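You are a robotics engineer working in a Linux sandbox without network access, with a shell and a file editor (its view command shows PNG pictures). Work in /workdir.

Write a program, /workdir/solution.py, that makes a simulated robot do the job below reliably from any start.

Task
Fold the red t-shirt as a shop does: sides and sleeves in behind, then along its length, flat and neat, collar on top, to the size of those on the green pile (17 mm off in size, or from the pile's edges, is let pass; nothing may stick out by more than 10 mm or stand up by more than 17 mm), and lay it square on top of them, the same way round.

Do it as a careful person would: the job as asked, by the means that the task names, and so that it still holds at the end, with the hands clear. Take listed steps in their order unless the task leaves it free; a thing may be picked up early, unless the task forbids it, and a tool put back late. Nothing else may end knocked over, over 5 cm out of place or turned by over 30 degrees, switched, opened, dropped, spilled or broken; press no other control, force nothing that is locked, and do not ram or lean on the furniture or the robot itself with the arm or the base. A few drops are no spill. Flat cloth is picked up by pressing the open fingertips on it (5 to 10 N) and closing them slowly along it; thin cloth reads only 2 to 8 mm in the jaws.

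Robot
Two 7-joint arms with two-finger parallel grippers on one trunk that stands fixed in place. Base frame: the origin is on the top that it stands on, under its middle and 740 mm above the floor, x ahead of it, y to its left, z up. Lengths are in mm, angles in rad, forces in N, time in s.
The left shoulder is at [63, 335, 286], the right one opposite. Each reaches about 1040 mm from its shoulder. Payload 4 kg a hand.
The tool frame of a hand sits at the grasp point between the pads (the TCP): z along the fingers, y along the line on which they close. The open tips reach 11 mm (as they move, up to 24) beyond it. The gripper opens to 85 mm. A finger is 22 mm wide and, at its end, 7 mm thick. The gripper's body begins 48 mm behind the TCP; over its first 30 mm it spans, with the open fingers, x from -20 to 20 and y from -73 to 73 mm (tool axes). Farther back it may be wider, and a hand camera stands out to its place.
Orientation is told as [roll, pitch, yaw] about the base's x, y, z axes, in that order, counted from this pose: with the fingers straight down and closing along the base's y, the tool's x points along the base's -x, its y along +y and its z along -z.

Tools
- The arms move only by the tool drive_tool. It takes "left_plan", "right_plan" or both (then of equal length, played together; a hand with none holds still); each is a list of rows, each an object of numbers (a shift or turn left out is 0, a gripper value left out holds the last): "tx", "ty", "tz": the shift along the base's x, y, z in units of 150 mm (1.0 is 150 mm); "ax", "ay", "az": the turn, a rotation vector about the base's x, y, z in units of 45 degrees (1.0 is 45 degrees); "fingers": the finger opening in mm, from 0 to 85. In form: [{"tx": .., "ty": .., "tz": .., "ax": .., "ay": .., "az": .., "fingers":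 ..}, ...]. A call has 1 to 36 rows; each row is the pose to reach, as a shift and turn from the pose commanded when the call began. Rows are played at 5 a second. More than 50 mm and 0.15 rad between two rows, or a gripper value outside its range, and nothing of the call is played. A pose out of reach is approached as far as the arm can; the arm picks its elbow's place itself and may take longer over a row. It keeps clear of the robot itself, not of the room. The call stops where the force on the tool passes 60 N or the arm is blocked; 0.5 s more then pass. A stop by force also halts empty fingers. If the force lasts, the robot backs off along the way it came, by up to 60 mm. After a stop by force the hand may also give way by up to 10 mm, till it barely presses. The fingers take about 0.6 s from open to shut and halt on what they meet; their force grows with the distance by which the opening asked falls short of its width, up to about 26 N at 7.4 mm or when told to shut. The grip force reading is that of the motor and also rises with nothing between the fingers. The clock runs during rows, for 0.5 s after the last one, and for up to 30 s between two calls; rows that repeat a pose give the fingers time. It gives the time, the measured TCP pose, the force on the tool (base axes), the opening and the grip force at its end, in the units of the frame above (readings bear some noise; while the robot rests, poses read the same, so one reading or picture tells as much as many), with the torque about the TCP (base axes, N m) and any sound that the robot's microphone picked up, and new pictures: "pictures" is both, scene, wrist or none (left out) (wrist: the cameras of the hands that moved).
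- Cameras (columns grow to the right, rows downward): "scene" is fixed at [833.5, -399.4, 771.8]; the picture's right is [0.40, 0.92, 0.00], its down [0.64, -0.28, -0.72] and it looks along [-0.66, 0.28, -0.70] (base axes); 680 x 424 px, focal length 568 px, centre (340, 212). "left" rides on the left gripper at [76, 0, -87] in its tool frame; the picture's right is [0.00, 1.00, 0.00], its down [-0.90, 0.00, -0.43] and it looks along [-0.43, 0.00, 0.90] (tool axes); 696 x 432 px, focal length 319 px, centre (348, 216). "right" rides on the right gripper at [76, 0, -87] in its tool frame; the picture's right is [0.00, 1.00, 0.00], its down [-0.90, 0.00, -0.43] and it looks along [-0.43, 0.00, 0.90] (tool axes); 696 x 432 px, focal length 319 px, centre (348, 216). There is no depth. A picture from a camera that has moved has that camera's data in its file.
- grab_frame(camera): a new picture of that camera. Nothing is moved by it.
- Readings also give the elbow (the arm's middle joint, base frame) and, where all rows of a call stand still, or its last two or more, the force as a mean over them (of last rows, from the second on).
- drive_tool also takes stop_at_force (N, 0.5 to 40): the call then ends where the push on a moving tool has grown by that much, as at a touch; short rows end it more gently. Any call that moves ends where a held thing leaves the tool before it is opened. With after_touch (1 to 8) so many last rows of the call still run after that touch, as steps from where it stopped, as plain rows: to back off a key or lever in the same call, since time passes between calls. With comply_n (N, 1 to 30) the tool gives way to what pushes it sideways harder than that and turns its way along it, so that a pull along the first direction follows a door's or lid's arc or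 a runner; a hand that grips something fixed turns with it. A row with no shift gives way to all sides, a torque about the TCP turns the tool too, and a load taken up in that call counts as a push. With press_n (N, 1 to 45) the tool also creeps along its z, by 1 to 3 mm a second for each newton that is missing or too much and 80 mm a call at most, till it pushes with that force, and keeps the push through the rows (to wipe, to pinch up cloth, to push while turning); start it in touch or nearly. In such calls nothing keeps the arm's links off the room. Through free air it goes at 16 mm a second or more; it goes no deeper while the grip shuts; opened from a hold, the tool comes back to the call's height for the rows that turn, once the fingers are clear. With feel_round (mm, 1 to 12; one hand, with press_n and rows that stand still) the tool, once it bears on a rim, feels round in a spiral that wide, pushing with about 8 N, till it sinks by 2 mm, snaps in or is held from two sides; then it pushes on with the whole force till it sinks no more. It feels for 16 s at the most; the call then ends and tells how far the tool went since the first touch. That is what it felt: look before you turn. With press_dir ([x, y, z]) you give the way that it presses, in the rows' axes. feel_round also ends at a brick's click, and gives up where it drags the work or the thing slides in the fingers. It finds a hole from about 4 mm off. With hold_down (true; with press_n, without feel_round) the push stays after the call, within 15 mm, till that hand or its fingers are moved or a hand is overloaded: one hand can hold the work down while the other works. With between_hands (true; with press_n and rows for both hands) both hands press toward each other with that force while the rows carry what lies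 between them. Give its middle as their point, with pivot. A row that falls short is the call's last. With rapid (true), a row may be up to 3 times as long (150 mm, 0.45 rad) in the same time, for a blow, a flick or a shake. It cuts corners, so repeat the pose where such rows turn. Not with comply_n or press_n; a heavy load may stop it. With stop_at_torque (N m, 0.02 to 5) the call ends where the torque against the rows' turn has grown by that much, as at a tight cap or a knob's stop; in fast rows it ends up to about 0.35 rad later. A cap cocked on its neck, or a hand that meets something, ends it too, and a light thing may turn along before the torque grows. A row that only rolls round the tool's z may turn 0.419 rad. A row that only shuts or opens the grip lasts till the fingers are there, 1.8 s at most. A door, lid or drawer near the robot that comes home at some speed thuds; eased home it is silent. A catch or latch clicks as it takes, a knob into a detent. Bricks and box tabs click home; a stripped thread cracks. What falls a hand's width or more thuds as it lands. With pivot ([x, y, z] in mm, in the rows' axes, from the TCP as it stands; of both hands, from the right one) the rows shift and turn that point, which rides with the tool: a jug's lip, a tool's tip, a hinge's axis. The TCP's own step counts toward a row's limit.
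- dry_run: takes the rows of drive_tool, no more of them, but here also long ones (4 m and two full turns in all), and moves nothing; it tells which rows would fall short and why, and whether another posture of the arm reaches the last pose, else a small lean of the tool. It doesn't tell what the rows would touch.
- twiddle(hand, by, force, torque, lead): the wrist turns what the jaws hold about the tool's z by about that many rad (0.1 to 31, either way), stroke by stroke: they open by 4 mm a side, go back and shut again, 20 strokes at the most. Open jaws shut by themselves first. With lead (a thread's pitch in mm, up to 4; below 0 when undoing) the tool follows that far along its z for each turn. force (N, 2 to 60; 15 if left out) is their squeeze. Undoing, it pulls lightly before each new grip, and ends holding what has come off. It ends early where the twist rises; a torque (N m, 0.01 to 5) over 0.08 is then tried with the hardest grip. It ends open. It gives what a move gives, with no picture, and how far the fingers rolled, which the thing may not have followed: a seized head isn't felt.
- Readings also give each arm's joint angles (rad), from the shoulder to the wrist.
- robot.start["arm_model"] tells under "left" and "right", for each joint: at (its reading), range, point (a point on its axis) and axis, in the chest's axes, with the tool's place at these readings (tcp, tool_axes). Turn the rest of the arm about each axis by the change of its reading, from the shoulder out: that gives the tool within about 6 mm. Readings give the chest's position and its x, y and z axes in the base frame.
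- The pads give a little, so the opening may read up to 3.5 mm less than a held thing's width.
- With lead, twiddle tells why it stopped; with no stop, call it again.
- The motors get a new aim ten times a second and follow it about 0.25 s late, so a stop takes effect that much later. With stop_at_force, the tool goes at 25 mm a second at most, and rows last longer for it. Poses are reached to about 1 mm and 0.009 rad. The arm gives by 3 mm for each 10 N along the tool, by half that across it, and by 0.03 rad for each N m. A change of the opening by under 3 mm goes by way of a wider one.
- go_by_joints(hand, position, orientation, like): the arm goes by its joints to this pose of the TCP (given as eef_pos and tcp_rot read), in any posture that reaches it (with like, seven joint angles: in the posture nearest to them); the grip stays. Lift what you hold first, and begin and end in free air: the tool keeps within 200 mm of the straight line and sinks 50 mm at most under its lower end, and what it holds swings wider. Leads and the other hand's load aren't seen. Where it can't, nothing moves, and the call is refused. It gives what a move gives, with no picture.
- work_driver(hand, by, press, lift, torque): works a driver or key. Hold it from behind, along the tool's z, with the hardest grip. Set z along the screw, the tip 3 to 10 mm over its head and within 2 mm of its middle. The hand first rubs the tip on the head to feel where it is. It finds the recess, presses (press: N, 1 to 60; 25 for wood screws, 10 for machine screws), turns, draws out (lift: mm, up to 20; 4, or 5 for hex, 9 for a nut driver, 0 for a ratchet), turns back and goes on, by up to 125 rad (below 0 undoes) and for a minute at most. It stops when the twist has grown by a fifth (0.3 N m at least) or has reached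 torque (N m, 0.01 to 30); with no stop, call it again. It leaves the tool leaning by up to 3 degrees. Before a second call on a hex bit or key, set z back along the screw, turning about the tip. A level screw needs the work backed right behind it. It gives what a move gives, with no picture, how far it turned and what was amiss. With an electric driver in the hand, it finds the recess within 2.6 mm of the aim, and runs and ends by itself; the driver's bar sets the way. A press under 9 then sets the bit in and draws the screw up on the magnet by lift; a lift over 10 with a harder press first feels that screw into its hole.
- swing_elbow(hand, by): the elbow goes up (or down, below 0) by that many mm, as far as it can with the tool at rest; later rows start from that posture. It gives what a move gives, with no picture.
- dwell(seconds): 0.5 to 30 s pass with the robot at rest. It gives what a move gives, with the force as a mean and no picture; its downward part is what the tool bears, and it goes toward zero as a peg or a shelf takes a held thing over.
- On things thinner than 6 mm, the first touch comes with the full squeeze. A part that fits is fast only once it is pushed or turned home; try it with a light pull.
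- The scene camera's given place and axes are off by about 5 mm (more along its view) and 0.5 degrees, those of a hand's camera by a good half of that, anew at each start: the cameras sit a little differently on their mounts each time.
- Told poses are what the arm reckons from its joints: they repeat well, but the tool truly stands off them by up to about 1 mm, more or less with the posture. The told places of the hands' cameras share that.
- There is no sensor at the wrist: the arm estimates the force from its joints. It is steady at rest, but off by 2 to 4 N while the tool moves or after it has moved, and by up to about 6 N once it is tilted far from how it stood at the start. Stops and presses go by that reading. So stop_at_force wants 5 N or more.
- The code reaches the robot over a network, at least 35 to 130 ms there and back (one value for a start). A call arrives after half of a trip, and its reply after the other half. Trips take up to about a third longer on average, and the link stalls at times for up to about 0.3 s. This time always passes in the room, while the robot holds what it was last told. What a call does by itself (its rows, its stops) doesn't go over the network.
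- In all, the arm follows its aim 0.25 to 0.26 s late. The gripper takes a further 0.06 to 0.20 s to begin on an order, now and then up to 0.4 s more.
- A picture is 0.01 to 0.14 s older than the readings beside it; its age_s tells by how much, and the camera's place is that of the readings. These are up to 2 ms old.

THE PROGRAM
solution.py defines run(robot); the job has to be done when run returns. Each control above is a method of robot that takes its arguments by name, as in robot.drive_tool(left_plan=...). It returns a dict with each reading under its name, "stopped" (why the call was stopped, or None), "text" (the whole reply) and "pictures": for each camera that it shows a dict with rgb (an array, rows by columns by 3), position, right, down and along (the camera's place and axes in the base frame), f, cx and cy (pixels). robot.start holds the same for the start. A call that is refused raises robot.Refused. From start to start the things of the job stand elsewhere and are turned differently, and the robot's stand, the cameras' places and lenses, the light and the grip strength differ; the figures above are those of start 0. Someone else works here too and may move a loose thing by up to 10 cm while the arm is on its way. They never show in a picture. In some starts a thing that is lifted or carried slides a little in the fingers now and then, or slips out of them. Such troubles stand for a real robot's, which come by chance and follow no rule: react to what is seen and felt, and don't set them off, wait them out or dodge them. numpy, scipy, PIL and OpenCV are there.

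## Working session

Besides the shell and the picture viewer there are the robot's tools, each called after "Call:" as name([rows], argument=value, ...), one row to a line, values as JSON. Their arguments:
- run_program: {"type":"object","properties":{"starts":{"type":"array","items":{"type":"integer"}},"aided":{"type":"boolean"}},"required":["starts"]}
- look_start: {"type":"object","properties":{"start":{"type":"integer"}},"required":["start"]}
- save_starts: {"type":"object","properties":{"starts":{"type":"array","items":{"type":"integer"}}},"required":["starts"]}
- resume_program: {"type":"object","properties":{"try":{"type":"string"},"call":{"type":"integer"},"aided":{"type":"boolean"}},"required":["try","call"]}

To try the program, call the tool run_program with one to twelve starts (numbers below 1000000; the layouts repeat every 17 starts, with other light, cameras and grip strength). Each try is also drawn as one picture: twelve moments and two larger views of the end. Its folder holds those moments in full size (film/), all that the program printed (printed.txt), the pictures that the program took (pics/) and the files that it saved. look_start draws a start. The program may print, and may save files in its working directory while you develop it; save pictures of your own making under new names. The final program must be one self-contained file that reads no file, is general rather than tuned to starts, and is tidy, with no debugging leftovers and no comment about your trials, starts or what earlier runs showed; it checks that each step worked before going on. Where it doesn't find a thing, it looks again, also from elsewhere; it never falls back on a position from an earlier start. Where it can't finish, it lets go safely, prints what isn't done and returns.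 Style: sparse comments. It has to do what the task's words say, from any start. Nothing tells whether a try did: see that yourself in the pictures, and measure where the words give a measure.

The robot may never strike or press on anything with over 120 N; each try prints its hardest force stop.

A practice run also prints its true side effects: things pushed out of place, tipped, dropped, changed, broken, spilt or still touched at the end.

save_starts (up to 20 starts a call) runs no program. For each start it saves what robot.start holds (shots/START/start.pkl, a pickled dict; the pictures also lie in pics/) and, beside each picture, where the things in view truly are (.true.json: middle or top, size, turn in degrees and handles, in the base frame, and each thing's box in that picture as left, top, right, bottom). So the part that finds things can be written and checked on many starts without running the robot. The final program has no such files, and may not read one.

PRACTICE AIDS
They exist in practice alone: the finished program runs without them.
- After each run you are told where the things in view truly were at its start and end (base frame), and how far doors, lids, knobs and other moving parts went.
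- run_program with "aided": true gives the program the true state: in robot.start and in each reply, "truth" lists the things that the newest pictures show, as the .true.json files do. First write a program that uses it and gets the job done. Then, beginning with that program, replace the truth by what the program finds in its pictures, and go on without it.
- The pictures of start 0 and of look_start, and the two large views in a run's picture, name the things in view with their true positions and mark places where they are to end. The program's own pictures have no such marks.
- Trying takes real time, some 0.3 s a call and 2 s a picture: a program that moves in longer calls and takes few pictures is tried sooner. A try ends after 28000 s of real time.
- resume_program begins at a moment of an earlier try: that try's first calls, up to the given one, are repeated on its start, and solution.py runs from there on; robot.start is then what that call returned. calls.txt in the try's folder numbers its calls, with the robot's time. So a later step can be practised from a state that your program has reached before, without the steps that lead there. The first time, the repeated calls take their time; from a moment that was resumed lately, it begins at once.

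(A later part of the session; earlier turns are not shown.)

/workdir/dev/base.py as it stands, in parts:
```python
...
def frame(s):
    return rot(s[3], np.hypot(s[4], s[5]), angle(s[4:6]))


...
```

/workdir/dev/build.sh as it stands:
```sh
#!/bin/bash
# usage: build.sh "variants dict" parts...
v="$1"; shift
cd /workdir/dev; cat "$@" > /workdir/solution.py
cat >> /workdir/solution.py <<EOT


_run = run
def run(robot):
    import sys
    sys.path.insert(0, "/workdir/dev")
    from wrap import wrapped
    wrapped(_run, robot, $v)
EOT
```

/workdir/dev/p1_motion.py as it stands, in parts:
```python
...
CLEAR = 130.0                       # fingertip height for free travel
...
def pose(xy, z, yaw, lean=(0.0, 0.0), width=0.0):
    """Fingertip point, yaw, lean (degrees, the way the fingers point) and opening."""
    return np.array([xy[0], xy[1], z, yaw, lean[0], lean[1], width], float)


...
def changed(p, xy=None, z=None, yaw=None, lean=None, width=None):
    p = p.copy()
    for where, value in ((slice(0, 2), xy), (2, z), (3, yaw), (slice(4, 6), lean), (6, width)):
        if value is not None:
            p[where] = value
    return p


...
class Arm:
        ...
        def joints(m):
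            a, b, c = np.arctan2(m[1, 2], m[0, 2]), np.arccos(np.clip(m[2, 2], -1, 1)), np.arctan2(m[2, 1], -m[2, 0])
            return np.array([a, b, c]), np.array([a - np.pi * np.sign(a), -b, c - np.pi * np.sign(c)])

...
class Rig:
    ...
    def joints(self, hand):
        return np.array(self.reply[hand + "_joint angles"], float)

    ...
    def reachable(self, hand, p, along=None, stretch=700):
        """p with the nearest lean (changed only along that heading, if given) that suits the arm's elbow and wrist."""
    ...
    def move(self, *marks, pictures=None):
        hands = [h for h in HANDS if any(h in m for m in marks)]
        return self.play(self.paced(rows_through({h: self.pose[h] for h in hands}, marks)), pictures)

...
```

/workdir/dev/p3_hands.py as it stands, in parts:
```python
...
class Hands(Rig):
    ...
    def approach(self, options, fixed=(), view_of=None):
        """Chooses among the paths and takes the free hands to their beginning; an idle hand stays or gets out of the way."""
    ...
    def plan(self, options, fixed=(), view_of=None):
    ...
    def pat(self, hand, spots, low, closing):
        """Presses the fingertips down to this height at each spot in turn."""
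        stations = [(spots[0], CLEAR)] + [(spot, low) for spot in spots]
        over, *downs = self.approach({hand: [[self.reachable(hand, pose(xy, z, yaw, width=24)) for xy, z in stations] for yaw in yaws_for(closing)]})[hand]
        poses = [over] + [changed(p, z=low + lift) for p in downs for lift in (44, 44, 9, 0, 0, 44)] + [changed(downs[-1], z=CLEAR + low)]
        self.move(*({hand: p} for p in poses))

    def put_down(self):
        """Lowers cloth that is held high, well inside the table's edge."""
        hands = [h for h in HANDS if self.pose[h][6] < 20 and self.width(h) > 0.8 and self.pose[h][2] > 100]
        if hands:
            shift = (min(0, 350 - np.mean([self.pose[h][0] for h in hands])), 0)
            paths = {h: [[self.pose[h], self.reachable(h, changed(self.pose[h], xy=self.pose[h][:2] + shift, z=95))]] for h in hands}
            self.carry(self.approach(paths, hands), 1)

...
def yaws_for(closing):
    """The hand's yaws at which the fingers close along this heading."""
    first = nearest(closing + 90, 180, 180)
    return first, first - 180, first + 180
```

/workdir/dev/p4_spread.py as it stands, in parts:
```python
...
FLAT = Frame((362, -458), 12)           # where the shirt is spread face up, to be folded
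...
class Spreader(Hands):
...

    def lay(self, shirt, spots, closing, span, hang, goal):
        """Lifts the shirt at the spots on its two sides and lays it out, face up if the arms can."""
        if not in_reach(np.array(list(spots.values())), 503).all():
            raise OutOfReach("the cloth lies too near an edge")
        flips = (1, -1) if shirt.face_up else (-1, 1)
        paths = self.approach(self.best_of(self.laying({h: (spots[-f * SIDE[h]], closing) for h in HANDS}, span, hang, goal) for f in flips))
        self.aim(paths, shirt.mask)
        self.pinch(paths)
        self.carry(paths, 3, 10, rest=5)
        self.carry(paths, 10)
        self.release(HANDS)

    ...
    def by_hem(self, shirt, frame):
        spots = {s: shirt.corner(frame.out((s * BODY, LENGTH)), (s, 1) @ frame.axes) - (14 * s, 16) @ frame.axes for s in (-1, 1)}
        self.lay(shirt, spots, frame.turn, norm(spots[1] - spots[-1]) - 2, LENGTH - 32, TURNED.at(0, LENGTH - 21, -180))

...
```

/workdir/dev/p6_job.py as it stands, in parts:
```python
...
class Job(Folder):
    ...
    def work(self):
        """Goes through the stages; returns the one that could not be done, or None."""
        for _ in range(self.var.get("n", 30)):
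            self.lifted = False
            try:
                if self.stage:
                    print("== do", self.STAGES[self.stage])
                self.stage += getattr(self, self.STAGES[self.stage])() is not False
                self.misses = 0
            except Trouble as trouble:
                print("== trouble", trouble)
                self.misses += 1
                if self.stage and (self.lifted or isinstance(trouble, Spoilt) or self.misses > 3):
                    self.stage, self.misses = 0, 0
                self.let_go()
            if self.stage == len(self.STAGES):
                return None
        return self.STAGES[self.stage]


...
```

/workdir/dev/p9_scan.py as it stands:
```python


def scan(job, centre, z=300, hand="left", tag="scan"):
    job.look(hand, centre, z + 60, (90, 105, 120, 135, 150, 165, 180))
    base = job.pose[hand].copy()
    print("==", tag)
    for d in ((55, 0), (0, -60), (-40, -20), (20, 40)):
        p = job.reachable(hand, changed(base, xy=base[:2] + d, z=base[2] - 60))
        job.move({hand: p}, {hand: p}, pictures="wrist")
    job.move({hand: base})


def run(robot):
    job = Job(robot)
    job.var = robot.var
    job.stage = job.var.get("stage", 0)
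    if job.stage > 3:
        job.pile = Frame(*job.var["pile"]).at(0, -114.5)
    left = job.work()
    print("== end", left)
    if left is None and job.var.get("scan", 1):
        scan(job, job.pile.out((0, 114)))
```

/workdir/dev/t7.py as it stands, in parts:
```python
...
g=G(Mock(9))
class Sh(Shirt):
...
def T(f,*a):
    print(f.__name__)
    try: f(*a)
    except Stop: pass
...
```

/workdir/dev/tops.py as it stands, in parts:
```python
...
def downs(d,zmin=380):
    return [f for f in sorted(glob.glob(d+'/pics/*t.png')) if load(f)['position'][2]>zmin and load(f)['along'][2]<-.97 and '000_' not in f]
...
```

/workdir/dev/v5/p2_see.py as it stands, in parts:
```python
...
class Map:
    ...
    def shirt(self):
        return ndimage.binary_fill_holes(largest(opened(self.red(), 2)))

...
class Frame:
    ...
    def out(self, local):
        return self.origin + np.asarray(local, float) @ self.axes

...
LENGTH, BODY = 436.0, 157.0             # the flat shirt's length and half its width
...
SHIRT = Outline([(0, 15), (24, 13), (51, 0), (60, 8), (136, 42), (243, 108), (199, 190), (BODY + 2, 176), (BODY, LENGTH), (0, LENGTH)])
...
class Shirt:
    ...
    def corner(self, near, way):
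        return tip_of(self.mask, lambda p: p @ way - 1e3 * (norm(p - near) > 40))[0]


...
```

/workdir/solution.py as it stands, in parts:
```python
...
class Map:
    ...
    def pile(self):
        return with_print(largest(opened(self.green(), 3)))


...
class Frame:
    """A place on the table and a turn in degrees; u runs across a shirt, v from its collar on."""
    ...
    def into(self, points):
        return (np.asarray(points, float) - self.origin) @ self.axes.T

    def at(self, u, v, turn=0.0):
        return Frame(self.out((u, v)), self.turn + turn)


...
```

```bash
cd /workdir/dev; python3 - <<'EOF'
s=open('p3_hands.py').read()
old=s[s.index("        stations = [(spots[0], CLEAR)]"):s.index("    def put_down")]
new='''        leans = np.clip((spots[:, 1] - 250) / 5, 0, 20)
        stations = [(spots[0], CLEAR, leans[0])] + [(spot, low + lean / 8, lean) for spot, lean in zip(spots, leans)]
        over, *downs = self.approach({hand: [[self.reachable(hand, pose(xy, z, yaw, (0, lean), 24)) for xy, z, lean in stations]
                                             for yaw in yaws_for(closing)]})[hand]
        poses = [over] + [changed(p, z=p[2] + lift) for p in downs for lift in (44, 44, 9, 0, 0, 44)] + [changed(downs[-1], z=CLEAR + low)]
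        self.move(*({hand: p} for p in poses))

'''
s=s.replace(old,new); open('p3_hands.py','w').write(s)
s=open('p4_spread.py').read()
s=s.replace('''    def lay(self, shirt, spots, closing, span, hang, goal):
        """Lifts the shirt at the spots on its two sides and lays it out, face up if the arms can."""''','''    def lay(self, shirt, spots, closing, span, hang, goal):
        """Lifts the shirt at two spots and lays it out, face up if the arms can; the left hand on spots[1] keeps the same face up."""''')
s=s.replace("spots = {s: shirt.corner(frame.out((s * BODY","spots = {-s: shirt.corner(frame.out((s * BODY")
open('p4_spread.py','w').write(s)
EOF
./build.sh "{}" $(cat parts) p9_scan.py
cat > t15.py <<'EOF'
exec(open('t7.py').read().split("for up in")[0])
def bo(ch,*a):
    ch=list(ch)
    for o in ch:
        c=g.plan(o)[0]; print(' option %.0f'%c)
        if c<5: diag.why(g,o,S)
    raise Stop
g.best_of=bo
T(g.by_hem,Sh(FLAT.out(SHIRT.points),1),FLAT)
EOF
python3 t15.py | cut -c1-200
```

```text
by_hem
 option -2
    left 0 yaw 102>-75 ['-171 j7@9.0', '-117 j7@9.0', '-202 j7@9.0', '-73 j7@8.0', '-222 j7@9.0', '-54 j7@8.0', '-259 j7@9.0']
    left 1 yaw -78>-255 ['-1114 j7@9.0', '-1059 j7@9.0', '-2 trunk@1.0', '-1015 j7@8.0', '-37 trunk@1.0', '-997 j7@8.0', '-64 trunk@1.0']
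    left 2 yaw 282>105 ['-1114 j7@9.0', '-1059 j7@9.0', '-2 trunk@1.0', '-1015 j7@8.0', '-37 trunk@1.0', '-997 j7@8.0', '-64 trunk@1.0']
    right 0 yaw 102>-75 ['-780 j7@9.0', '-806 j7@9.0', '-687 j7@9.0', '-816 j7@9.0', '-567 j7@9.0', '-268 j6@9.0', '-400 j7@9.0']
    right 1 yaw -78>-255 ['8 trunk@11.3', '7 trunk@11.3', '-12 back@10.0', '8 trunk@11.3', '-33 back@9.7', '-268 j6@9.0', '-163 j6@9.0']
    right 2 yaw 282>105 ['8 trunk@11.3', '7 trunk@11.3', '-12 back@10.0', '8 trunk@11.3', '-33 back@9.7', '-268 j6@9.0', '-163 j6@9.0']
 option 8
```

```bash
cd /workdir/dev; sed -i 's/for h in HANDS}, span, hang, goal) for f in flips))/for h in HANDS}, span, hang, goal) for f in flips), -3))/; s/paths = self.approach(self.best_of(self.laying/paths = self.approach(self.best_of((self.laying/' p4_spread.py; grep -n "self.laying" p4_spread.py
./build.sh "{**{s:dict(taut=16) for s in (1,4,7,10)}, **{s:dict(taper=8) for s in (2,5,8,11)}}" $(cat parts) p9_scan.py; python3 t7.py 2>&1 | cut -c1-120 | grep -v "^choices \[1\|^edge\|^sides" | head -60 | tr '\n' '|'
```

```text
51:        paths = self.approach(self.best_of((self.laying({h: (spots[-f * SIDE[h]], closing) for h in HANDS}, span, hang, goal) for f in flips), -3))
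by_shoulders|  clear 13  0.4s|by_hem|choices [8.]|  clear 8  0.4s|by_shoulders|  clear 14  0.4s|by_hem|choices [-2.]|  clear -2  0.3s|    left 0 yaw 102>-75 ['-171 j7@9.0', '-117 j7@9.0', '-202 j7@9.0', '-73 j7@8.0', '-222 j7@9.0', '-54 j7@8.0', '-259 j7|    left 1 yaw -78>-255 ['-1114 j7@9.0', '-1059 j7@9.0', '-2 trunk@1.0', '-1015 j7@8.0', '-37 trunk@1.0', '-997 j7@8.0',|    left 2 yaw 282>105 ['-1114 j7@9.0', '-1059 j7@9.0', '-2 trunk@1.0', '-1015 j7@8.0', '-37 trunk@1.0', '-997 j7@8.0', |    right 0 yaw 102>-75 ['-780 j7@9.0', '-806 j7@9.0', '-687 j7@9.0', '-816 j7@9.0', '-567 j7@9.0', '-268 j6@9.0', '-400|    right 1 yaw -78>-255 ['8 trunk@11.3', '7 trunk@11.3', '-12 back@10.0', '8 trunk@11.3', '-33 back@9.7', '-268 j6@9.0'|    right 2 yaw 282>105 ['8 trunk@11.3', '7 trunk@11.3', '-12 back@10.0', '8 trunk@11.3', '-33 back@9.7', '-268 j6@9.0',|fold_far_side|  clear 63  0.2s|fold_near_side|  clear 31  0.2s|crease|widths [[176. 177. 176. 176. 177. 176. 176. 176. 176.]]|  clear 32  0.4s|span 260 32 32 32 32 |span 320 32 33 32 33 |span 400 30 32 30 32 |span 480 32 32 32 32 |span 560 35 35 35 35 |0 [302.0, 251.0] 65.0 smooth|  clear 23  0.3s|1 [326.0, 261.0] 100.0 smooth|  clear 26  0.1s|choices [-43. -43.   1.   1. -85. -85.  10.]|3 [326.0, 131.0] 91.0 smooth|  clear 32  0.1s|4 [328.0, 141.0] 73.0 smooth|  clear 27  0.1s|6 [375.0, 181.0] 66.0 smooth|  clear 55  0.1s|7 [268.0, 183.0] 74.0 smooth|  clear 26  0.1s|8 [303.0, 195.0] 104.0 smooth|  clear 27  0.1s|9 [324.0, 226.0] 85.0 smooth|  clear 26  0.1s|10 [322.0, 205.0] 110.0 smooth|  clear 26  0.1s|choices [-16. -16.   9.]|11 [301.0, 268.0] 117.0 smooth|  clear 25  0.3s|choices [ -96.  -96.  -57.  -57. -133. -133.  -16.  -16.   -1.    5.]|12 [273.0, 222.0] 90.0 smooth|  clear 26  0.1s|13 [377.0, 149.0] 85.0 smooth|  clear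 40  0.1s|14 [308.0, 216.0] 121.0 smooth|  clear 26  0.1s|choices [-52. -52. -15. -15. -88. -88.   5.   6.]|15 [329.0, 129.0] 83.0 smooth|  clear 32  0.1s|
```

Call:
run_program(starts=[0,1,2,3,4,5,6,7,8,9,10,11], aided=true)

```text
start 0: the program ran to its end; ended at 861 s after 194 calls; force stops 0; side effects: none; picture: runs/030_start0/film.png
truly, at the start (base frame, mm): red t-shirt middle [263.0, -137.0, 26.0], its own corners (two of the hem, then the upper outer ends) [[244.0, -138.0, 1.0], [298.0, -177.0, 1.0], [333.0, -201.0, 5.0], [173.0, -97.0, 1.0]], the middle of its top edge [310.0, -242.0, 1.0], 24% lying open; folded t-shirt middle [302.0, 251.0, 31.0], turned 65.0 degrees; folded t-shirt middle [293.0, 246.0, 10.0], turned 63.0 degrees
truly, at the end (base frame, mm): red t-shirt middle [303.0, 252.0, 53.0], its own corners (two of the hem, then the upper outer ends) [[210.0, 230.0, 46.0], [260.0, 331.0, 53.0], [238.0, 288.0, 55.0], [264.0, 294.0, 48.0]], the middle of its top edge [197.0, 307.0, 39.0], 32% lying open; folded t-shirt middle [302.0, 251.0, 31.0], turned 65.0 degrees; folded t-shirt middle [293.0, 246.0, 10.0], turned 63.0 degrees; battery cover middle [147.0, -550.0, 16.0], turned 180.0 degrees

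start 1: the program ran to its end; ended at 475 s after 113 calls; force stops 0; side effects: none; picture: runs/030_start1/film.png
truly, at the start (base frame, mm): red t-shirt middle [262.0, -129.0, 26.0], its own corners (two of the hem, then the upper outer ends) [[243.0, -129.0, 1.0], [296.0, -170.0, 1.0], [330.0, -195.0, 5.0], [173.0, -86.0, 1.0]], the middle of its top edge [306.0, -235.0, 1.0], 24% lying open; folded t-shirt middle [326.0, 261.0, 31.0], turned 100.0 degrees; folded t-shirt middle [315.0, 249.0, 10.0], turned 98.0 degrees
truly, at the end (base frame, mm): red t-shirt middle [333.0, 273.0, 54.0], its own corners (two of the hem, then the upper outer ends) [[255.0, 226.0, 61.0], [245.0, 305.0, 46.0], [280.0, 216.0, 57.0], [282.0, 259.0, 56.0]], the middle of its top edge [230.0, 268.0, 43.0], 29% lying open; folded t-shirt middle [326.0, 261.0, 31.0], turned 100.0 degrees; folded t-shirt middle [315.0, 249.0, 10.0], turned 98.0 degrees; battery cover middle [147.0, -550.0, 16.0], turned 180.0 degrees

start 2: the program ran to its end; ended at 836 s after 177 calls; force stops 0; side effects: none; picture: runs/030_start2/film.png
truly, at the start (base frame, mm): red t-shirt middle [228.0, -146.0, 26.0], its own corners (two of the hem, then the upper outer ends) [[209.0, -142.0, 1.0], [251.0, -194.0, 1.0], [277.0, -227.0, 5.0], [152.0, -82.0, 1.0]], the middle of its top edge [244.0, -260.0, 1.0], 24% lying open
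truly, at the end (base frame, mm): red t-shirt middle [321.0, 276.0, 53.0], its own corners (two of the hem, then the upper outer ends) [[237.0, 241.0, 57.0], [243.0, 371.0, 48.0], [272.0, 237.0, 65.0], [288.0, 290.0, 54.0]], the middle of its top edge [214.0, 299.0, 43.0], 28% lying open; folded t-shirt middle [314.0, 271.0, 31.0], turned 80.0 degrees; folded t-shirt middle [304.0, 273.0, 10.0], turned 77.0 degrees; battery cover middle [147.0, -550.0, 16.0], turned 180.0 degrees

start 3: the program ran to its end; ended at 398 s after 96 calls; force stops 0; side effects: none; picture: runs/030_start3/film.png
truly, at the start (base frame, mm): red t-shirt middle [243.0, -129.0, 26.0], its own corners (two of the hem, then the upper outer ends) [[224.0, -130.0, 1.0], [278.0, -169.0, 1.0], [313.0, -193.0, 5.0], [153.0, -89.0, 1.0]], the middle of its top edge [290.0, -234.0, 1.0], 24% lying open; folded t-shirt middle [326.0, 131.0, 31.0], turned 91.0 degrees; folded t-shirt middle [316.0, 127.0, 10.0], turned 89.0 degrees
truly, at the end (base frame, mm): red t-shirt middle [331.0, 134.0, 55.0], its own corners (two of the hem, then the upper outer ends) [[254.0, 106.0, 47.0], [256.0, 189.0, 46.0], [265.0, 105.0, 62.0], [297.0, 127.0, 56.0]], the middle of its top edge [215.0, 130.0, 43.0], 29% lying open; folded t-shirt middle [326.0, 131.0, 31.0], turned 91.0 degrees; folded t-shirt middle [316.0, 127.0, 10.0], turned 89.0 degrees; battery cover middle [147.0, -550.0, 16.0], turned 180.0 degrees
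s)
    ~~~~~~~~~~~^^^^^^
  File "solution.py", line 299, in settle
    raise Trouble("a move fell short: %s" % self.reply["stopped"])
<run_path>.Trouble: a move fell short: stopped in row 5 (left hand): the arm was blocked (upper arm on something outside); the commanded pose is now the measured one

start 4: the program ran to its end; ended at 1020 s after 219 calls; force stops 0; side effects: none; picture: runs/030_start4/film.png
truly, at the start (base frame, mm): red t-shirt middle [257.0, -45.0, 26.0], its own corners (two of the hem, then the upper outer ends) [[240.0, -37.0, 1.0], [272.0, -96.0, 1.0], [292.0, -133.0, 5.0], [194.0, 31.0, 1.0]], the middle of its top edge [253.0, -160.0, 1.0], 24% lying open; folded t-shirt middle [328.0, 141.0, 31.0], turned 73.0 degrees; folded t-shirt middle [319.0, 139.0, 10.0], turned 70.0 degrees
truly, at the end (base frame, mm): red t-shirt middle [337.0, 142.0, 54.0], its own corners (two of the hem, then the upper outer ends) [[237.0, 148.0, 46.0], [264.0, 198.0, 51.0], [265.0, 164.0, 59.0], [312.0, 153.0, 53.0]], the middle of its top edge [229.0, 166.0, 44.0], 29% lying open; folded t-shirt middle [328.0, 141.0, 31.0], turned 73.0 degrees; folded t-shirt middle [319.0, 139.0, 10.0], turned 70.0 degrees; battery cover middle [147.0, -550.0, 16.0], turned 180.0 degrees
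s)
    ~~~~~~~~~~~^^^^^^
  File "solution.py", line 299, in settle
    raise Trouble("a move fell short: %s" % self.reply["stopped"])
<run_path>.Trouble: a move fell short: stopped in row 4 (left hand): the arm was blocked (upper arm on something outside); the commanded pose is now the measured one

start 5: the program ran to its end; ended at 792 s after 178 calls; force stops 0; side effects: none; picture: runs/030_start5/film.png
truly, at the start (base frame, mm): red t-shirt middle [342.0, -136.0, 26.0], its own corners (two of the hem, then the upper outer ends) [[328.0, -123.0, 1.0], [336.0, -190.0, 1.0], [342.0, -231.0, 5.0], [310.0, -43.0, 1.0]], the middle of its top edge [297.0, -242.0, 1.0], 24% lying open
truly, at the end (base frame, mm): red t-shirt middle [299.0, 264.0, 54.0], its own corners (two of the hem, then the upper outer ends) [[214.0, 293.0, 47.0], [266.0, 362.0, 44.0], [232.0, 259.0, 62.0], [276.0, 312.0, 54.0]], the middle of its top edge [210.0, 330.0, 43.0], 28% lying open; folded t-shirt middle [289.0, 258.0, 31.0], turned 60.0 degrees; folded t-shirt middle [280.0, 255.0, 10.0], turned 57.0 degrees; battery cover middle [147.0, -550.0, 16.0], turned 180.0 degrees

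start 6: the program ran to its end; ended at 479 s after 107 calls; force stops 0; side effects: none; picture: runs/030_start6/film.png
truly, at the start (base frame, mm): red t-shirt middle [349.0, -46.0, 26.0], its own corners (two of the hem, then the upper outer ends) [[330.0, -45.0, 1.0], [380.0, -90.0, 1.0], [412.0, -117.0, 5.0], [264.0, 4.0, 1.0]], the middle of its top edge [384.0, -155.0, 1.0], 24% lying open; folded t-shirt middle [375.0, 181.0, 31.0], turned 66.0 degrees; folded t-shirt middle [366.0, 176.0, 10.0], turned 63.0 degrees; battery cover middle [197.0, -550.0, 16.0], turned 180.0 degrees
truly, at the end (base frame, mm): red t-shirt middle [382.0, 181.0, 55.0], its own corners (two of the hem, then the upper outer ends) [[298.0, 186.0, 46.0], [322.0, 252.0, 46.0], [308.0, 182.0, 58.0], [342.0, 192.0, 47.0]], the middle of its top edge [278.0, 227.0, 43.0], 29% lying open; folded t-shirt middle [366.0, 176.0, 10.0], turned 63.0 degrees; battery cover middle [197.0, -550.0, 16.0], turned 180.0 degrees

start 7: the program ran to its end; ended at 1336 s after 305 calls; force stops 0; side effects: none; picture: runs/030_start7/film.png
truly, at the start (base frame, mm): red t-shirt middle [233.0, -70.0, 26.0], its own corners (two of the hem, then the upper outer ends) [[214.0, -71.0, 1.0], [268.0, -110.0, 1.0], [303.0, -134.0, 5.0], [143.0, -30.0, 1.0]], the middle of its top edge [280.0, -175.0, 1.0], 24% lying open; folded t-shirt middle [268.0, 183.0, 31.0], turned 74.0 degrees; folded t-shirt middle [258.0, 182.0, 10.0], turned 71.0 degrees; battery cover middle [147.0, -550.0, 16.0], turned 180.0 degrees
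truly, at the end (base frame, mm): red t-shirt middle [279.0, 181.0, 55.0], its own corners (two of the hem, then the upper outer ends) [[179.0, 160.0, 49.0], [214.0, 238.0, 45.0], [222.0, 180.0, 61.0], [242.0, 198.0, 57.0]], the middle of its top edge [169.0, 217.0, 44.0], 30% lying open; folded t-shirt middle [268.0, 183.0, 31.0], turned 74.0 degrees; folded t-shirt middle [258.0, 182.0, 10.0], turned 71.0 degrees; battery cover middle [147.0, -550.0, 16.0], turned 180.0 degrees

start 8: the program ran to its end; ended at 443 s after 106 calls; force stops 0; side effects: none; picture: runs/030_start8/film.png
truly, at the start (base frame, mm): red t-shirt middle [317.0, -62.0, 26.0], its own corners (two of the hem, then the upper outer ends) [[300.0, -54.0, 1.0], [331.0, -113.0, 1.0], [352.0, -150.0, 5.0], [255.0, 15.0, 1.0]], the middle of its top edge [313.0, -177.0, 1.0], 24% lying open; folded t-shirt middle [303.0, 195.0, 31.0], turned 104.0 degrees; battery cover middle [147.0, -550.0, 16.0], turned 180.0 degrees; folded t-shirt middle [293.0, 182.0, 10.0], turned 101.0 degrees
truly, at the end (base frame, mm): red t-shirt middle [306.0, 201.0, 54.0], its own corners (two of the hem, then the upper outer ends) [[235.0, 128.0, 49.0], [225.0, 215.0, 49.0], [257.0, 139.0, 61.0], [266.0, 206.0, 58.0]], the middle of its top edge [196.0, 182.0, 43.0], 28% lying open; folded t-shirt middle [303.0, 195.0, 31.0], turned 104.0 degrees; folded t-shirt middle [293.0, 182.0, 10.0], turned 101.0 degrees; battery cover middle [147.0, -550.0, 16.0], turned 180.0 degrees

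start 9: the program ran to its end; ended at 668 s after 142 calls; force stops 0; side effects: none; picture: runs/030_start9/film.png
truly, at the start (base frame, mm): red t-shirt middle [282.0, -39.0, 26.0], its own corners (two of the hem, then the upper outer ends) [[265.0, -30.0, 1.0], [291.0, -92.0, 1.0], [308.0, -130.0, 5.0], [226.0, 42.0, 1.0]], the middle of its top edge [267.0, -153.0, 1.0], 24% lying open; folded t-shirt middle [324.0, 226.0, 31.0], turned 85.0 degrees; folded t-shirt middle [314.0, 228.0, 10.0], turned 82.0 degrees
truly, at the end (base frame, mm): red t-shirt middle [334.0, 227.0, 55.0], its own corners (two of the hem, then the upper outer ends) [[270.0, 214.0, 48.0], [250.0, 282.0, 43.0], [295.0, 181.0, 56.0], [300.0, 237.0, 59.0]], the middle of its top edge [219.0, 250.0, 43.0], 28% lying open; folded t-shirt middle [324.0, 226.0, 31.0], turned 85.0 degrees; folded t-shirt middle [314.0, 228.0, 10.0], turned 82.0 degrees; battery cover middle [147.0, -550.0, 16.0], turned 180.0 degrees

start 10: the program ran to its end; ended at 1038 s after 237 calls; force stops 0; side effects: none; picture: runs/030_start10/film.png
truly, at the start (base frame, mm): red t-shirt middle [345.0, -89.0, 26.0], its own corners (two of the hem, then the upper outer ends) [[330.0, -78.0, 1.0], [347.0, -142.0, 1.0], [359.0, -183.0, 5.0], [301.0, 0.0, 1.0]], the middle of its top edge [315.0, -200.0, 1.0], 24% lying open; folded t-shirt middle [322.0, 205.0, 31.0], turned 110.0 degrees; folded t-shirt middle [313.0, 195.0, 10.0], turned 108.0 degrees
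truly, at the end (base frame, mm): red t-shirt middle [322.0, 210.0, 54.0], its own corners (two of the hem, then the upper outer ends) [[250.0, 142.0, 50.0], [230.0, 236.0, 48.0], [270.0, 157.0, 58.0], [282.0, 209.0, 46.0]], the middle of its top edge [218.0, 174.0, 43.0], 29% lying open; folded t-shirt middle [322.0, 204.0, 31.0], turned 110.0 degrees; folded t-shirt middle [313.0, 195.0, 10.0], turned 108.0 degrees; battery cover middle [147.0, -550.0, 16.0], turned 180.0 degrees

start 11: the program ran to its end; ended at 827 s after 185 calls; force stops 0; side effects: none; picture: runs/030_start11/film.png
truly, at the start (base frame, mm): red t-shirt middle [273.0, -79.0, 26.0], its own corners (two of the hem, then the upper outer ends) [[256.0, -71.0, 1.0], [288.0, -130.0, 1.0], [308.0, -167.0, 5.0], [210.0, -3.0, 1.0]], the middle of its top edge [270.0, -194.0, 1.0], 24% lying open; folded t-shirt middle [301.0, 268.0, 31.0], turned 117.0 degrees; folded t-shirt middle [295.0, 263.0, 10.0], turned 115.0 degrees; battery cover middle [147.0, -550.0, 16.0], turned 180.0 degrees
truly, at the end (base frame, mm): red t-shirt middle [301.0, 279.0, 54.0], its own corners (two of the hem, then the upper outer ends) [[239.0, 221.0, 49.0], [199.0, 304.0, 47.0], [252.0, 222.0, 52.0], [248.0, 260.0, 47.0]], the middle of its top edge [198.0, 223.0, 43.0], 31% lying open; folded t-shirt middle [301.0, 268.0, 31.0], turned 117.0 degrees; folded t-shirt middle [295.0, 263.0, 10.0], turned 115.0 degrees; battery cover middle [147.0, -550.0, 16.0], turned 180.0 degrees
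```

```bash
cd /workdir/dev; for d in $(ls -d /workdir/runs/030_* | sort -V); do echo "--- $(basename $d): $(grep -E '^== (do|trouble|skip|end)' $d/log.txt | sed 's/== do //; s/by_//; s/fold_//; s/== trouble/!!/; s/== skip/~/' | cut -c1-60 | tr '\n' ',')"; grep -E "STOPPED|!!|Letting" $d/log.txt | cut -c1-230; done
```

```text
--- 030_start0: far_ends,far_ends,far_ends,far_ends,far_ends,far_ends,!! the cloth did not draw out,far_ends,shoulders,hem,shoulders,far_side,near_side,crease,and_stack,smooth,check,== end None,
--- 030_start1: far_ends,hem,shoulders,far_side,near_side,crease,and_stack,!! too little cloth in the right hand,and_stack,!! the shirt is no longer where it was seen,and_stack,smooth,check,== end None,
--- 030_start2: far_ends,shoulders,far_ends,shoulders,hem,shoulders,hem,shoulders,hem,shoulders,far_side,near_side,crease,and_stack,smooth,check,== end None,
--- 030_start3: far_ends,hem,shoulders,far_side,near_side,crease,and_stack,smooth,check,== end None,
#96 drive t398.0 r1200 | l [360, 170, 207] F[-1, 0, 2] w85.3/0 pics:left STOPPED stopped in row 5 (left hand): the arm was blocked (upper arm on something outside); the commanded pose is now the measured one !! the left upper arm 
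--- 030_start4: far_ends,far_ends,shoulders,far_side,near_side,crease,!! the side fold is not straight,far_ends,far_ends,shoulders,far_ends,far_ends,shoulders,hem,shoulders,far_side,near_side,crease,and_stack,smooth,check,== end None,
#219 drive t1019.9 r2869 | l [354, 185, 218] F[-2, 3, 1] w84.8/0 pics:left STOPPED stopped in row 4 (left hand): the arm was blocked (upper arm on something outside); the commanded pose is now the measured one !! the left upper ar
--- 030_start5: far_ends,shoulders,hem,shoulders,hem,shoulders,shoulders,~ the arms have no room there,far_ends,far_ends,shoulders,far_side,near_side,crease,and_stack,!! no way for the left arm: it found no way there; nothing m,and_stack,!! no way for the left arm: it found no way there; nothing m,and_stack,smooth,check,== end None,
--- 030_start6: far_ends,shoulders,hem,shoulders,far_side,near_side,crease,and_stack,smooth,check,== end None,
--- 030_start7: far_ends,shoulders,~ the cloth lies too near an edge,far_ends,shoulders,far_side,near_side,crease,!! the side fold is not straight,far_ends,far_ends,far_ends,shoulders,shoulders,~ the arms have no room there,far_ends,far_ends,far_ends,far_ends,shoulders,!! no way for the left arm: it found no way there; nothing m,shoulders,!! no way for the left arm: it found no way there; nothing m,far_ends,shoulders,shoulders,~ the arms have no room there,far_ends,shoulders,far_side,near_side,crease,and_stack,!! too little cloth in the left hand,and_stack,smooth,check,== end None,
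--- 030_start8: far_ends,shoulders,hem,shoulders,far_side,near_side,crease,and_stack,smooth,check,== end None,
--- 030_start9: far_ends,far_ends,shoulders,hem,shoulders,hem,shoulders,far_side,near_side,crease,and_stack,smooth,check,== end None,
--- 030_start10: far_ends,shoulders,hem,shoulders,far_side,near_side,crease,and_stack,!! too little cloth in the right hand,and_stack,!! the side fold is not straight,far_ends,shoulders,shoulders,~ the arms have no room there,far_ends,far_ends,far_ends,shoulders,~ the cloth lies too near an edge,hem,shoulders,far_side,near_side,crease,and_stack,smooth,check,== end None,
--- 030_start11: far_ends,shoulders,hem,shoulders,far_side,near_side,!! the side fold is not straight,shoulders,~ the arms have no room there,far_ends,shoulders,shoulders,~ the arms have no room there,far_ends,shoulders,far_side,near_side,crease,and_stack,!! the shirt is no longer where it was seen,and_stack,!! the shirt is no longer where it was seen,and_stack,smooth,check,== end None,
```

```bash
cd /workdir/dev; for d in $(ls -d /workdir/runs/030_* | sort -V); do echo "--- $(basename $d) top: $(grep '      T' $d/log.txt | grep -o 'top [0-9.]*' | tail -1)"; grep -E "^widths" $d/log.txt | tail -1; grep -E "^packet" $d/log.txt | tail -2 | cut -c8-; done; python3 hmap.py 8 $(ls -d /workdir/runs/030_* | sort -V)
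```

```text
--- 030_start0 top: top 74.0
widths [[178.5 185.  185.1 186.  186.4 184.3 179.4 182.1 180.1]]
edges [-18.6  -7.6   4.4  -6.3] size [212.2 230.7] turn 0.2 worst 32.4 green 0
edges [-16.8  -9.    8.7  -6.1] size [211.5 230.6] turn -1.9 worst 32.3 green 0
--- 030_start1 top: top 77.0
widths [[175.5 172.1 169.9 169.1 175.  178.7 178.9 178.7 179.5]]
edges [-19.9   6.1  -3.4   6.1] size [205.1 228. ] turn -6.9 worst 23.4 green 83
edges [-22.8   4.7  -1.    7.5] size [209.4 229. ] turn -7.4 worst 26.9 green 30
--- 030_start2 top: top 75.0
widths [[172.3 169.9 170.  172.2 174.9 177.8 178.  180.3 182.6]]
edges [-17.7   0.   -5.3   0.4] size [201.4 229.3] turn -0.3 worst 16.9 green 0
edges [-17.8   1.7  -3.3  -3.7] size [203.2 223.6] turn 0.6 worst 17.7 green 0
--- 030_start3 top: top 79.0
widths [[185.9 183.9 178.9 175.2 176.6 179.  180.  181.7 185.7]]
edges [-10.   -1.4  -3.   -5.8] size [196.  225.4] turn -1.0 worst 14.8 green 0
edges [-13.   -2.8  -4.1  -7. ] size [197.3 225.9] turn -1.2 worst 15.5 green 0
--- 030_start4 top: top 77.0
widths [[189.7 186.7 182.6 180.7 180.1 181.3 181.3 181.2 183. ]]
edges [-15.7   3.   -0.7  -1.8] size [206.1 227.1] turn 1.6 worst 25.0 green 0
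edges [-13.5   0.9   0.2  -0.6] size [203.5 228.8] turn 1.0 worst 22.5 green 0
--- 030_start5 top: top 73.0
widths [[173.7 173.1 174.  176.2 177.5 179.7 180.3 184.  185.2]]
edges [-20.9   1.8 -10.8   0.1] size [196.6 220.5] turn -4.4 worst 12.2 green 0
edges [-20.6  -0.4  -6.6  -4.2] size [195.2 222.3] turn -5.7 worst 10.0 green 14
--- 030_start6 top: top 76.0
widths [[179.3 177.4 173.4 175.5 179.2 180.6 180.5 181.4 182.1]]
edges [-10.9   1.   -0.4  -0.8] size [199.5 227.2] turn -0.1 worst 15.7 green 0
edges [-11.2  -1.7  -0.4  -4.6] size [199.8 225.9] turn -0.2 worst 16.3 green 0
--- 030_start7 top: top 78.0
widths [[182.7 184.2 182.5 180.1 173.8 179.9 178.4 176.2 174.3]]
edges [-10.6   5.7   2.3   0.7] size [201.5 224.1] turn -2.6 worst 16.0 green 0
edges [-12.7   3.4  -0.6  -0.8] size [198.9 228.1] turn -2.8 worst 11.9 green 0
--- 030_start8 top: top 73.0
widths [[175.  173.4 171.7 174.7 175.9 177.2 178.6 180.4 181.7]]
edges [-12.    0.6   0.7  -2.5] size [201.9 225.9] turn -2.2 worst 15.3 green 0
edges [-12.8  -1.3  -0.3  -3.5] size [202.2 227.2] turn -2.6 worst 16.1 green 0
--- 030_start9 top: top 79.0
widths [[166.8 167.1 167.9 169.  174.8 176.5 177.8 179.6 183.5]]
edges [-4.2  1.8 -8.5  1.2] size [184.7 227.4] turn -1.2 worst 13.8 green 25
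edges [-1.2 -0.8 -5.3 -0.4] size [184.9 229.4] turn 0.2 worst 13.8 green 0
--- 030_start10 top: top 75.0
widths [[173.9 174.  173.1 172.4 175.  176.6 177.8 179.1 179.4]]
edges [-25.3  -3.4  -2.9  -2.2] size [211.2 228.6] turn -0.8 worst 28.6 green 0
edges [-24.8  -5.6  -2.7  -3.9] size [210.8 229.4] turn -0.7 worst 28.7 green 0
--- 030_start11 top: top 77.0
widths [[164.1 168.5 168.  169.1 170.7 168.3 168.1 180.4 184.9]]
edges [-18.5  -1.9  -4.   -0.4] size [203.9 229.1] turn -1.1 worst 17.9 green 0
edges [-19.8  -6.   -3.5  -3.1] size [206.  229.2] turn -1.6 worst 18.7 green 0
/030_start0 z pct 10/50/90/99.5 [13. 26. 32. 37.] conf 0.51 u -112.0 100.0 v -18.0 222.0
/030_start1 z pct 10/50/90/99.5 [19. 27. 36. 42.] conf 0.50 u -116.0 96.0 v 1.0 235.0
/030_start2 z pct 10/50/90/99.5 [20. 28. 35. 40.] conf 0.40 u -110.0 91.0 v -0.0 224.0
/030_start5 z pct 10/50/90/99.5 [13. 22. 28. 48.] conf 0.59 u -118.0 87.0 v -8.0 224.0
/030_start6 z pct 10/50/90/99.5 [13. 26. 34. 38.] conf 0.43 u -110.0 95.0 v -8.0 224.0
/030_start7 z pct 10/50/90/99.5 [ 6. 17. 28. 33.] conf 0.52 u -113.0 97.0 v -4.0 230.0
/030_start8 z pct 10/50/90/99.5 [17. 27. 33. 36.] conf 0.51 u -106.0 96.0 v -8.0 220.0
/030_start9 z pct 10/50/90/99.5 [12. 24. 36. 40.] conf 0.48 u -96.0 92.0 v -7.0 228.0
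030_start10 z pct 10/50/90/99.5 [21. 28. 35. 41.] conf 0.59 u -127.0 90.0 v -8.0 224.0
030_start11 z pct 10/50/90/99.5 [12. 20. 28. 33.] conf 0.63 u -117.0 93.0 v -11.0 226.0
```

View /tmp/m.png

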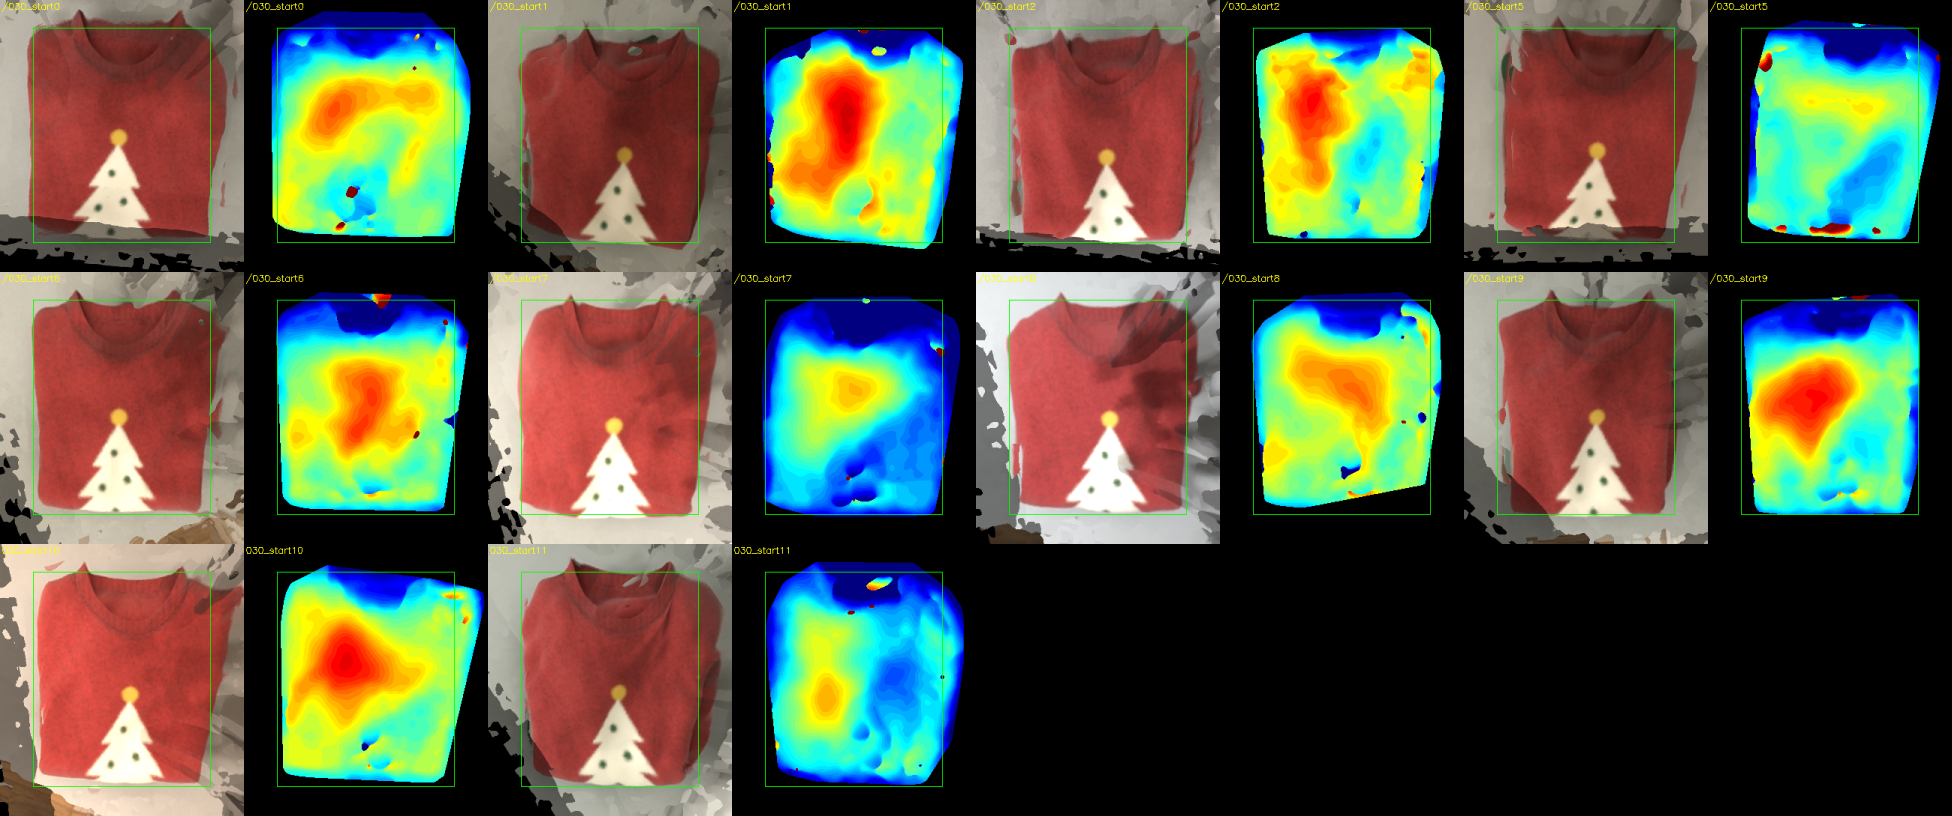

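```bash
cd /workdir/runs; grep -B6 "STOPPED" 030_start3/log.txt | cut -c1-420; python3 - <<'EOF'
import json,numpy as np
np.set_printoptions(precision=2,suppress=True,linewidth=200)
for s in (3,4):
    L=[json.loads(l) for l in open(f'/workdir/runs/030_start{s}/joints.jsonl')]
    for r in L[-6:]:
        print(r['n'],r['name'],len(r['kw'].get('left_plan',[])),np.array(r['q0']['left']),np.array(r['q1']['left']))
EOF
```

```text
packet edges [-13.   -2.8  -4.1  -7. ] size [197.3 225.9] turn -1.2 worst 15.5 green 0
== end None
approach clear 62
#94 go_by t395.6 r1196 | l [314, 169, 252] F[-1, 0, 2] w85.3/0
#95 drive t396.3 r1198 | l [314, 169, 253] F[-1, -1, 1] w85.3/0 pics:left
== scan
#96 drive t398.0 r1200 | l [360, 170, 207] F[-1, 0, 2] w85.3/0 pics:left STOPPED stopped in row 5 (left hand): the arm was blocked (upper arm on something outside); the commanded pose is now the measured one !! the left upper arm leant on something, up to 49 N
91 drive_tool 8 [ 0.12  0.41 -0.5   2.39  0.33  0.52  0.65] [-0.11  0.07 -0.65  2.19  0.02  1.    0.98]
92 go_by_joints 0 [-0.11  0.07 -0.65  2.19  0.02  1.    0.98] [-0.79 -0.   -0.96  2.03 -0.39  1.09  1.57]
93 drive_tool 5 [-0.79 -0.   -0.96  2.03 -0.39  1.09  1.57] [-0.79 -0.01 -0.96  2.03 -0.4   1.09  1.58]
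94 go_by_joints 0 [-0.79 -0.01 -0.96  2.03 -0.4   1.09  1.58] [-0.75 -0.11 -0.89  2.17 -0.5   0.95  1.44]
95 drive_tool 1 [-0.75 -0.11 -0.89  2.17 -0.5   0.95  1.44] [-0.75 -0.1  -0.9   2.17 -0.5   0.96  1.44]
96 drive_tool 5 [-0.75 -0.1  -0.9   2.17 -0.5   0.96  1.44] [-0.61  0.19 -0.93  2.17 -0.22  0.68  1.18]
214 drive_tool 9 [ 0.33  0.24 -0.03  2.36  0.06  0.59  1.46] [ 0.29  0.04 -0.06  2.21  0.03  0.95  1.49]
215 go_by_joints 0 [ 0.29  0.04 -0.06  2.21  0.03  0.95  1.49] [-0.69 -0.13 -0.77  2.11 -0.48  1.06  1.45]
216 drive_tool 5 [-0.69 -0.13 -0.77  2.11 -0.48  1.06  1.45] [-0.69 -0.13 -0.77  2.1  -0.48  1.07  1.45]
217 go_by_joints 0 [-0.69 -0.13 -0.77  2.1  -0.48  1.07  1.45] [-0.92 -0.11 -0.99  2.16 -0.51  0.98  1.51]
218 drive_tool 1 [-0.92 -0.11 -0.99  2.16 -0.51  0.98  1.51] [-0.91 -0.11 -0.98  2.16 -0.51  0.98  1.51]
219 drive_tool 5 [-0.91 -0.11 -0.98  2.16 -0.51  0.98  1.51] [-0.79  0.15 -1.05  2.16 -0.24  0.74  1.23]
```

```bash
cd /workdir/dev; cat > trace.py <<'EOF'
import sys,re,json,numpy as np; sys.path.insert(0,'/workdir')
from solution import Frame
np.set_printoptions(precision=0,suppress=True,linewidth=200)
# own corners in the shirt's frame at the last strip look and at the end
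for d in sys.argv[1:]:
    L=open(d+'/log.txt').read().split('\n'); T=None; out={}; stage=None; pile=None
    for l in L:
        if l.startswith('== do'): stage=l[6:]
        m=re.match(r'\s+T (\[\[.*\]\]) neck (\[.*?\]) top (\S+)',l)
        if m:
            T=np.array(json.loads(m[1])+[json.loads(m[2])]); 
            if stage in('fold_near_side','crease','fold_and_stack') and stage not in out and fr_stage==stage: out[stage]=np.c_[fr.into(T[:,:2]),T[:,2]],m[3]
            if stage=='smooth': out['end']=np.c_[pile.into(T[:,:2]),T[:,2]-42],m[3]
        m=re.match(r'edge \[(.*?)\] (\S+)',l)
        if m: fr=Frame(np.array(m[1].split(),float),float(m[2])); fr_stage=stage; out.pop(stage,None)
        m=re.match(r'pile \[(.*?)\] (\S+)',l)
        if m: pile=Frame(np.array(m[1].split(),float),float(m[2])).at(0,-114.5)
        if 'fr_stage' not in dir(): fr_stage=None
    print(d[-11:])
    for k in ('fold_near_side','fold_and_stack','end'):
        if k in out: print('   %-8s'%k[-8:],' '.join('(%4d %3d %2d)'%tuple(p) for p in out[k][0]),out[k][1])
EOF
python3 trace.py $(ls -d /workdir/runs/030_* | sort -V); awk '/== do fold_far_side/{f=1} f' /workdir/runs/030_start3/log.txt | grep "  T" | head -2
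```

```text
/030_start0
   ear_side (  29 433  2) (-122 432 12) (-191  98  1) ( -38  90  2) (  -2   8  3) 30.0
   nd_stack (  20 408  2) ( -60 396  2) (  36  98  7) ( -50 104  1) (  -7  21  3) 28.0
   end      (  55  42  4) ( -56  45 11) (  -9  45 14) ( -25  65  6) (  -9   0 -2) 74.0
/030_start1
   ear_side (  41 434  2) (-138 437  4) (-195 107  1) ( -21 103  2) ( -15  13  2) 31.0
   nd_stack (  29 407  2) ( -25 405  2) (  36 123  5) ( -24 123  1) (   1  32  2) 30.0
   end      (  20  39 18) ( -58  45  4) (  35  62 16) (  -5  72 13) ( -26  22  1) 77.0
/030_start2
   ear_side (  34 437  2) (-117 435  2) (-186 126  1) ( -28 105  2) ( -11  13  2) 27.0
   nd_stack (  29 417  2) ( -38 410  7) (  45 131  7) ( -31 118  1) (   5  30  2) 28.0
   end      (  42  44 15) ( -89  31  4) (  40  79 23) ( -13  86 12) ( -11  14  1) 75.0
/030_start3
   ear_side (  29 437  2) (-120 430 12) (-181 101  1) ( -32 107  1) (   3   5  2) 29.0
   nd_stack (  26 413  2) ( -33 402  1) (  47  99  7) ( -34 124  1) (   9  24  2) 26.0
   end      (  20  41  5) ( -61  46  4) (  22  52 20) (   1  85 14) (  -5   4  1) 79.0
/030_start4
   ear_side (  21 434  2) (-117 429 13) (-191  92  1) ( -52 110  3) (  -5   8  2) 21.0
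   nd_stack (  24 417  2) ( -42 406  2) (  41 107  7) ( -55 128  1) (  12  28  2) 27.0
   end      (  21  22  4) ( -34  33  8) (  -1  44 17) (  -4  92 11) (   6  10  2) 77.0
/030_start5
   ear_side (  31 434  2) (-111 436  3) (-180 108 11) ( -32  95  1) (  -8  11  2) 28.0
   nd_stack (  20 407  2) ( -40 407  4) (  49 122  5) ( -39 111  1) (   0  28  2) 27.0
   end      (   8  32  5) ( -77  43  1) (  30  64 19) ( -37  77 13) ( -19  12  1) 73.0
/030_start6
   ear_side (  22 436  2) (-123 432 12) (-193 102  1) (   4 137  1) (   1  10  2) 25.0
   nd_stack (  24 411  2) ( -33 410  2) (  29 102  6) (   5 145  1) (  12  28  2) 31.0
   end      (  27  39  4) ( -43  33  5) (  27  50 16) (   4  76  5) (  -2   4  1) 76.0
/030_start7
   ear_side (  38 435  2) (-132 431  8) (-152 109  6) ( -26 112  1) (  -3   4  2) 24.0
   nd_stack (  30 406  2) ( -17 395  2) (  44 120  8) ( -28 134  1) (   6  26  2) 30.0
   end      (  45  33  7) ( -39  46  3) (  14  69 20) (  -9  84 15) (  -7   9  2) 78.0
/030_start8
   ear_side (  38 433  2) (-131 434 13) (-207 107  1) ( -28 104  1) ( -18  10  2) 27.0
   nd_stack (  24 413  2) ( -39 409  2) (  43 113  5) ( -37 116  3) (  -1  24  2) 26.0
   end      (  45  28  7) ( -42  41  7) (  39  52 19) ( -23  78 16) ( -17   4  1) 73.0
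/030_start9
   ear_side (  29 427  2) (-122 435  4) (-199 105  1) ( -43  99  3) ( -19   7  2) 28.0
   nd_stack (  22 408  2) ( -32 415  4) (  49 126  4) ( -47 119  2) (  -1  25  2) 28.0
   end      (  17  59  6) ( -48  34  1) (  48  86 14) (  -8  86 17) ( -14   5  1) 79.0
030_start10
   ear_side (  40 435  2) (-124 437  2) (-180 106  1) ( -48 107  1) (  -3  11  3) 29.0
   nd_stack (  38 420  2) ( -30 417  2) (  52 115  5) ( -57 121  1) (  10  30  2) 25.0
   end      (  30  28  9) ( -63  43  5) (  24  53 17) ( -21  82  5) ( -10  10  1) 75.0
030_start11
   ear_side (  26 428  2) (-119 430  5) (-129  99  1) ( -23 108  1) ( -11   6  2) 30.0
   nd_stack (  32 400  2) ( -27 408  2) (  42 107  8) ( -30 116  1) (  16  19  2) 27.0
   end      (  13  37  7) ( -82  39  2) (  18  48 10) ( -16  63  5) (  -7   2  1) 77.0
      T [[410, -3, 7], [137, -67, 12], [195, -368, 3], [493, -322, 1]] neck [373.0, -447.0, 2.0] top 24.0 open 0.88 {}
      T [[193, -30, 317], [173, -40, 132], [216, -365, 44], [234, -366, 231]] neck [232.0, -458.0, 289.0] top 380.0 open 0.12 {}
```

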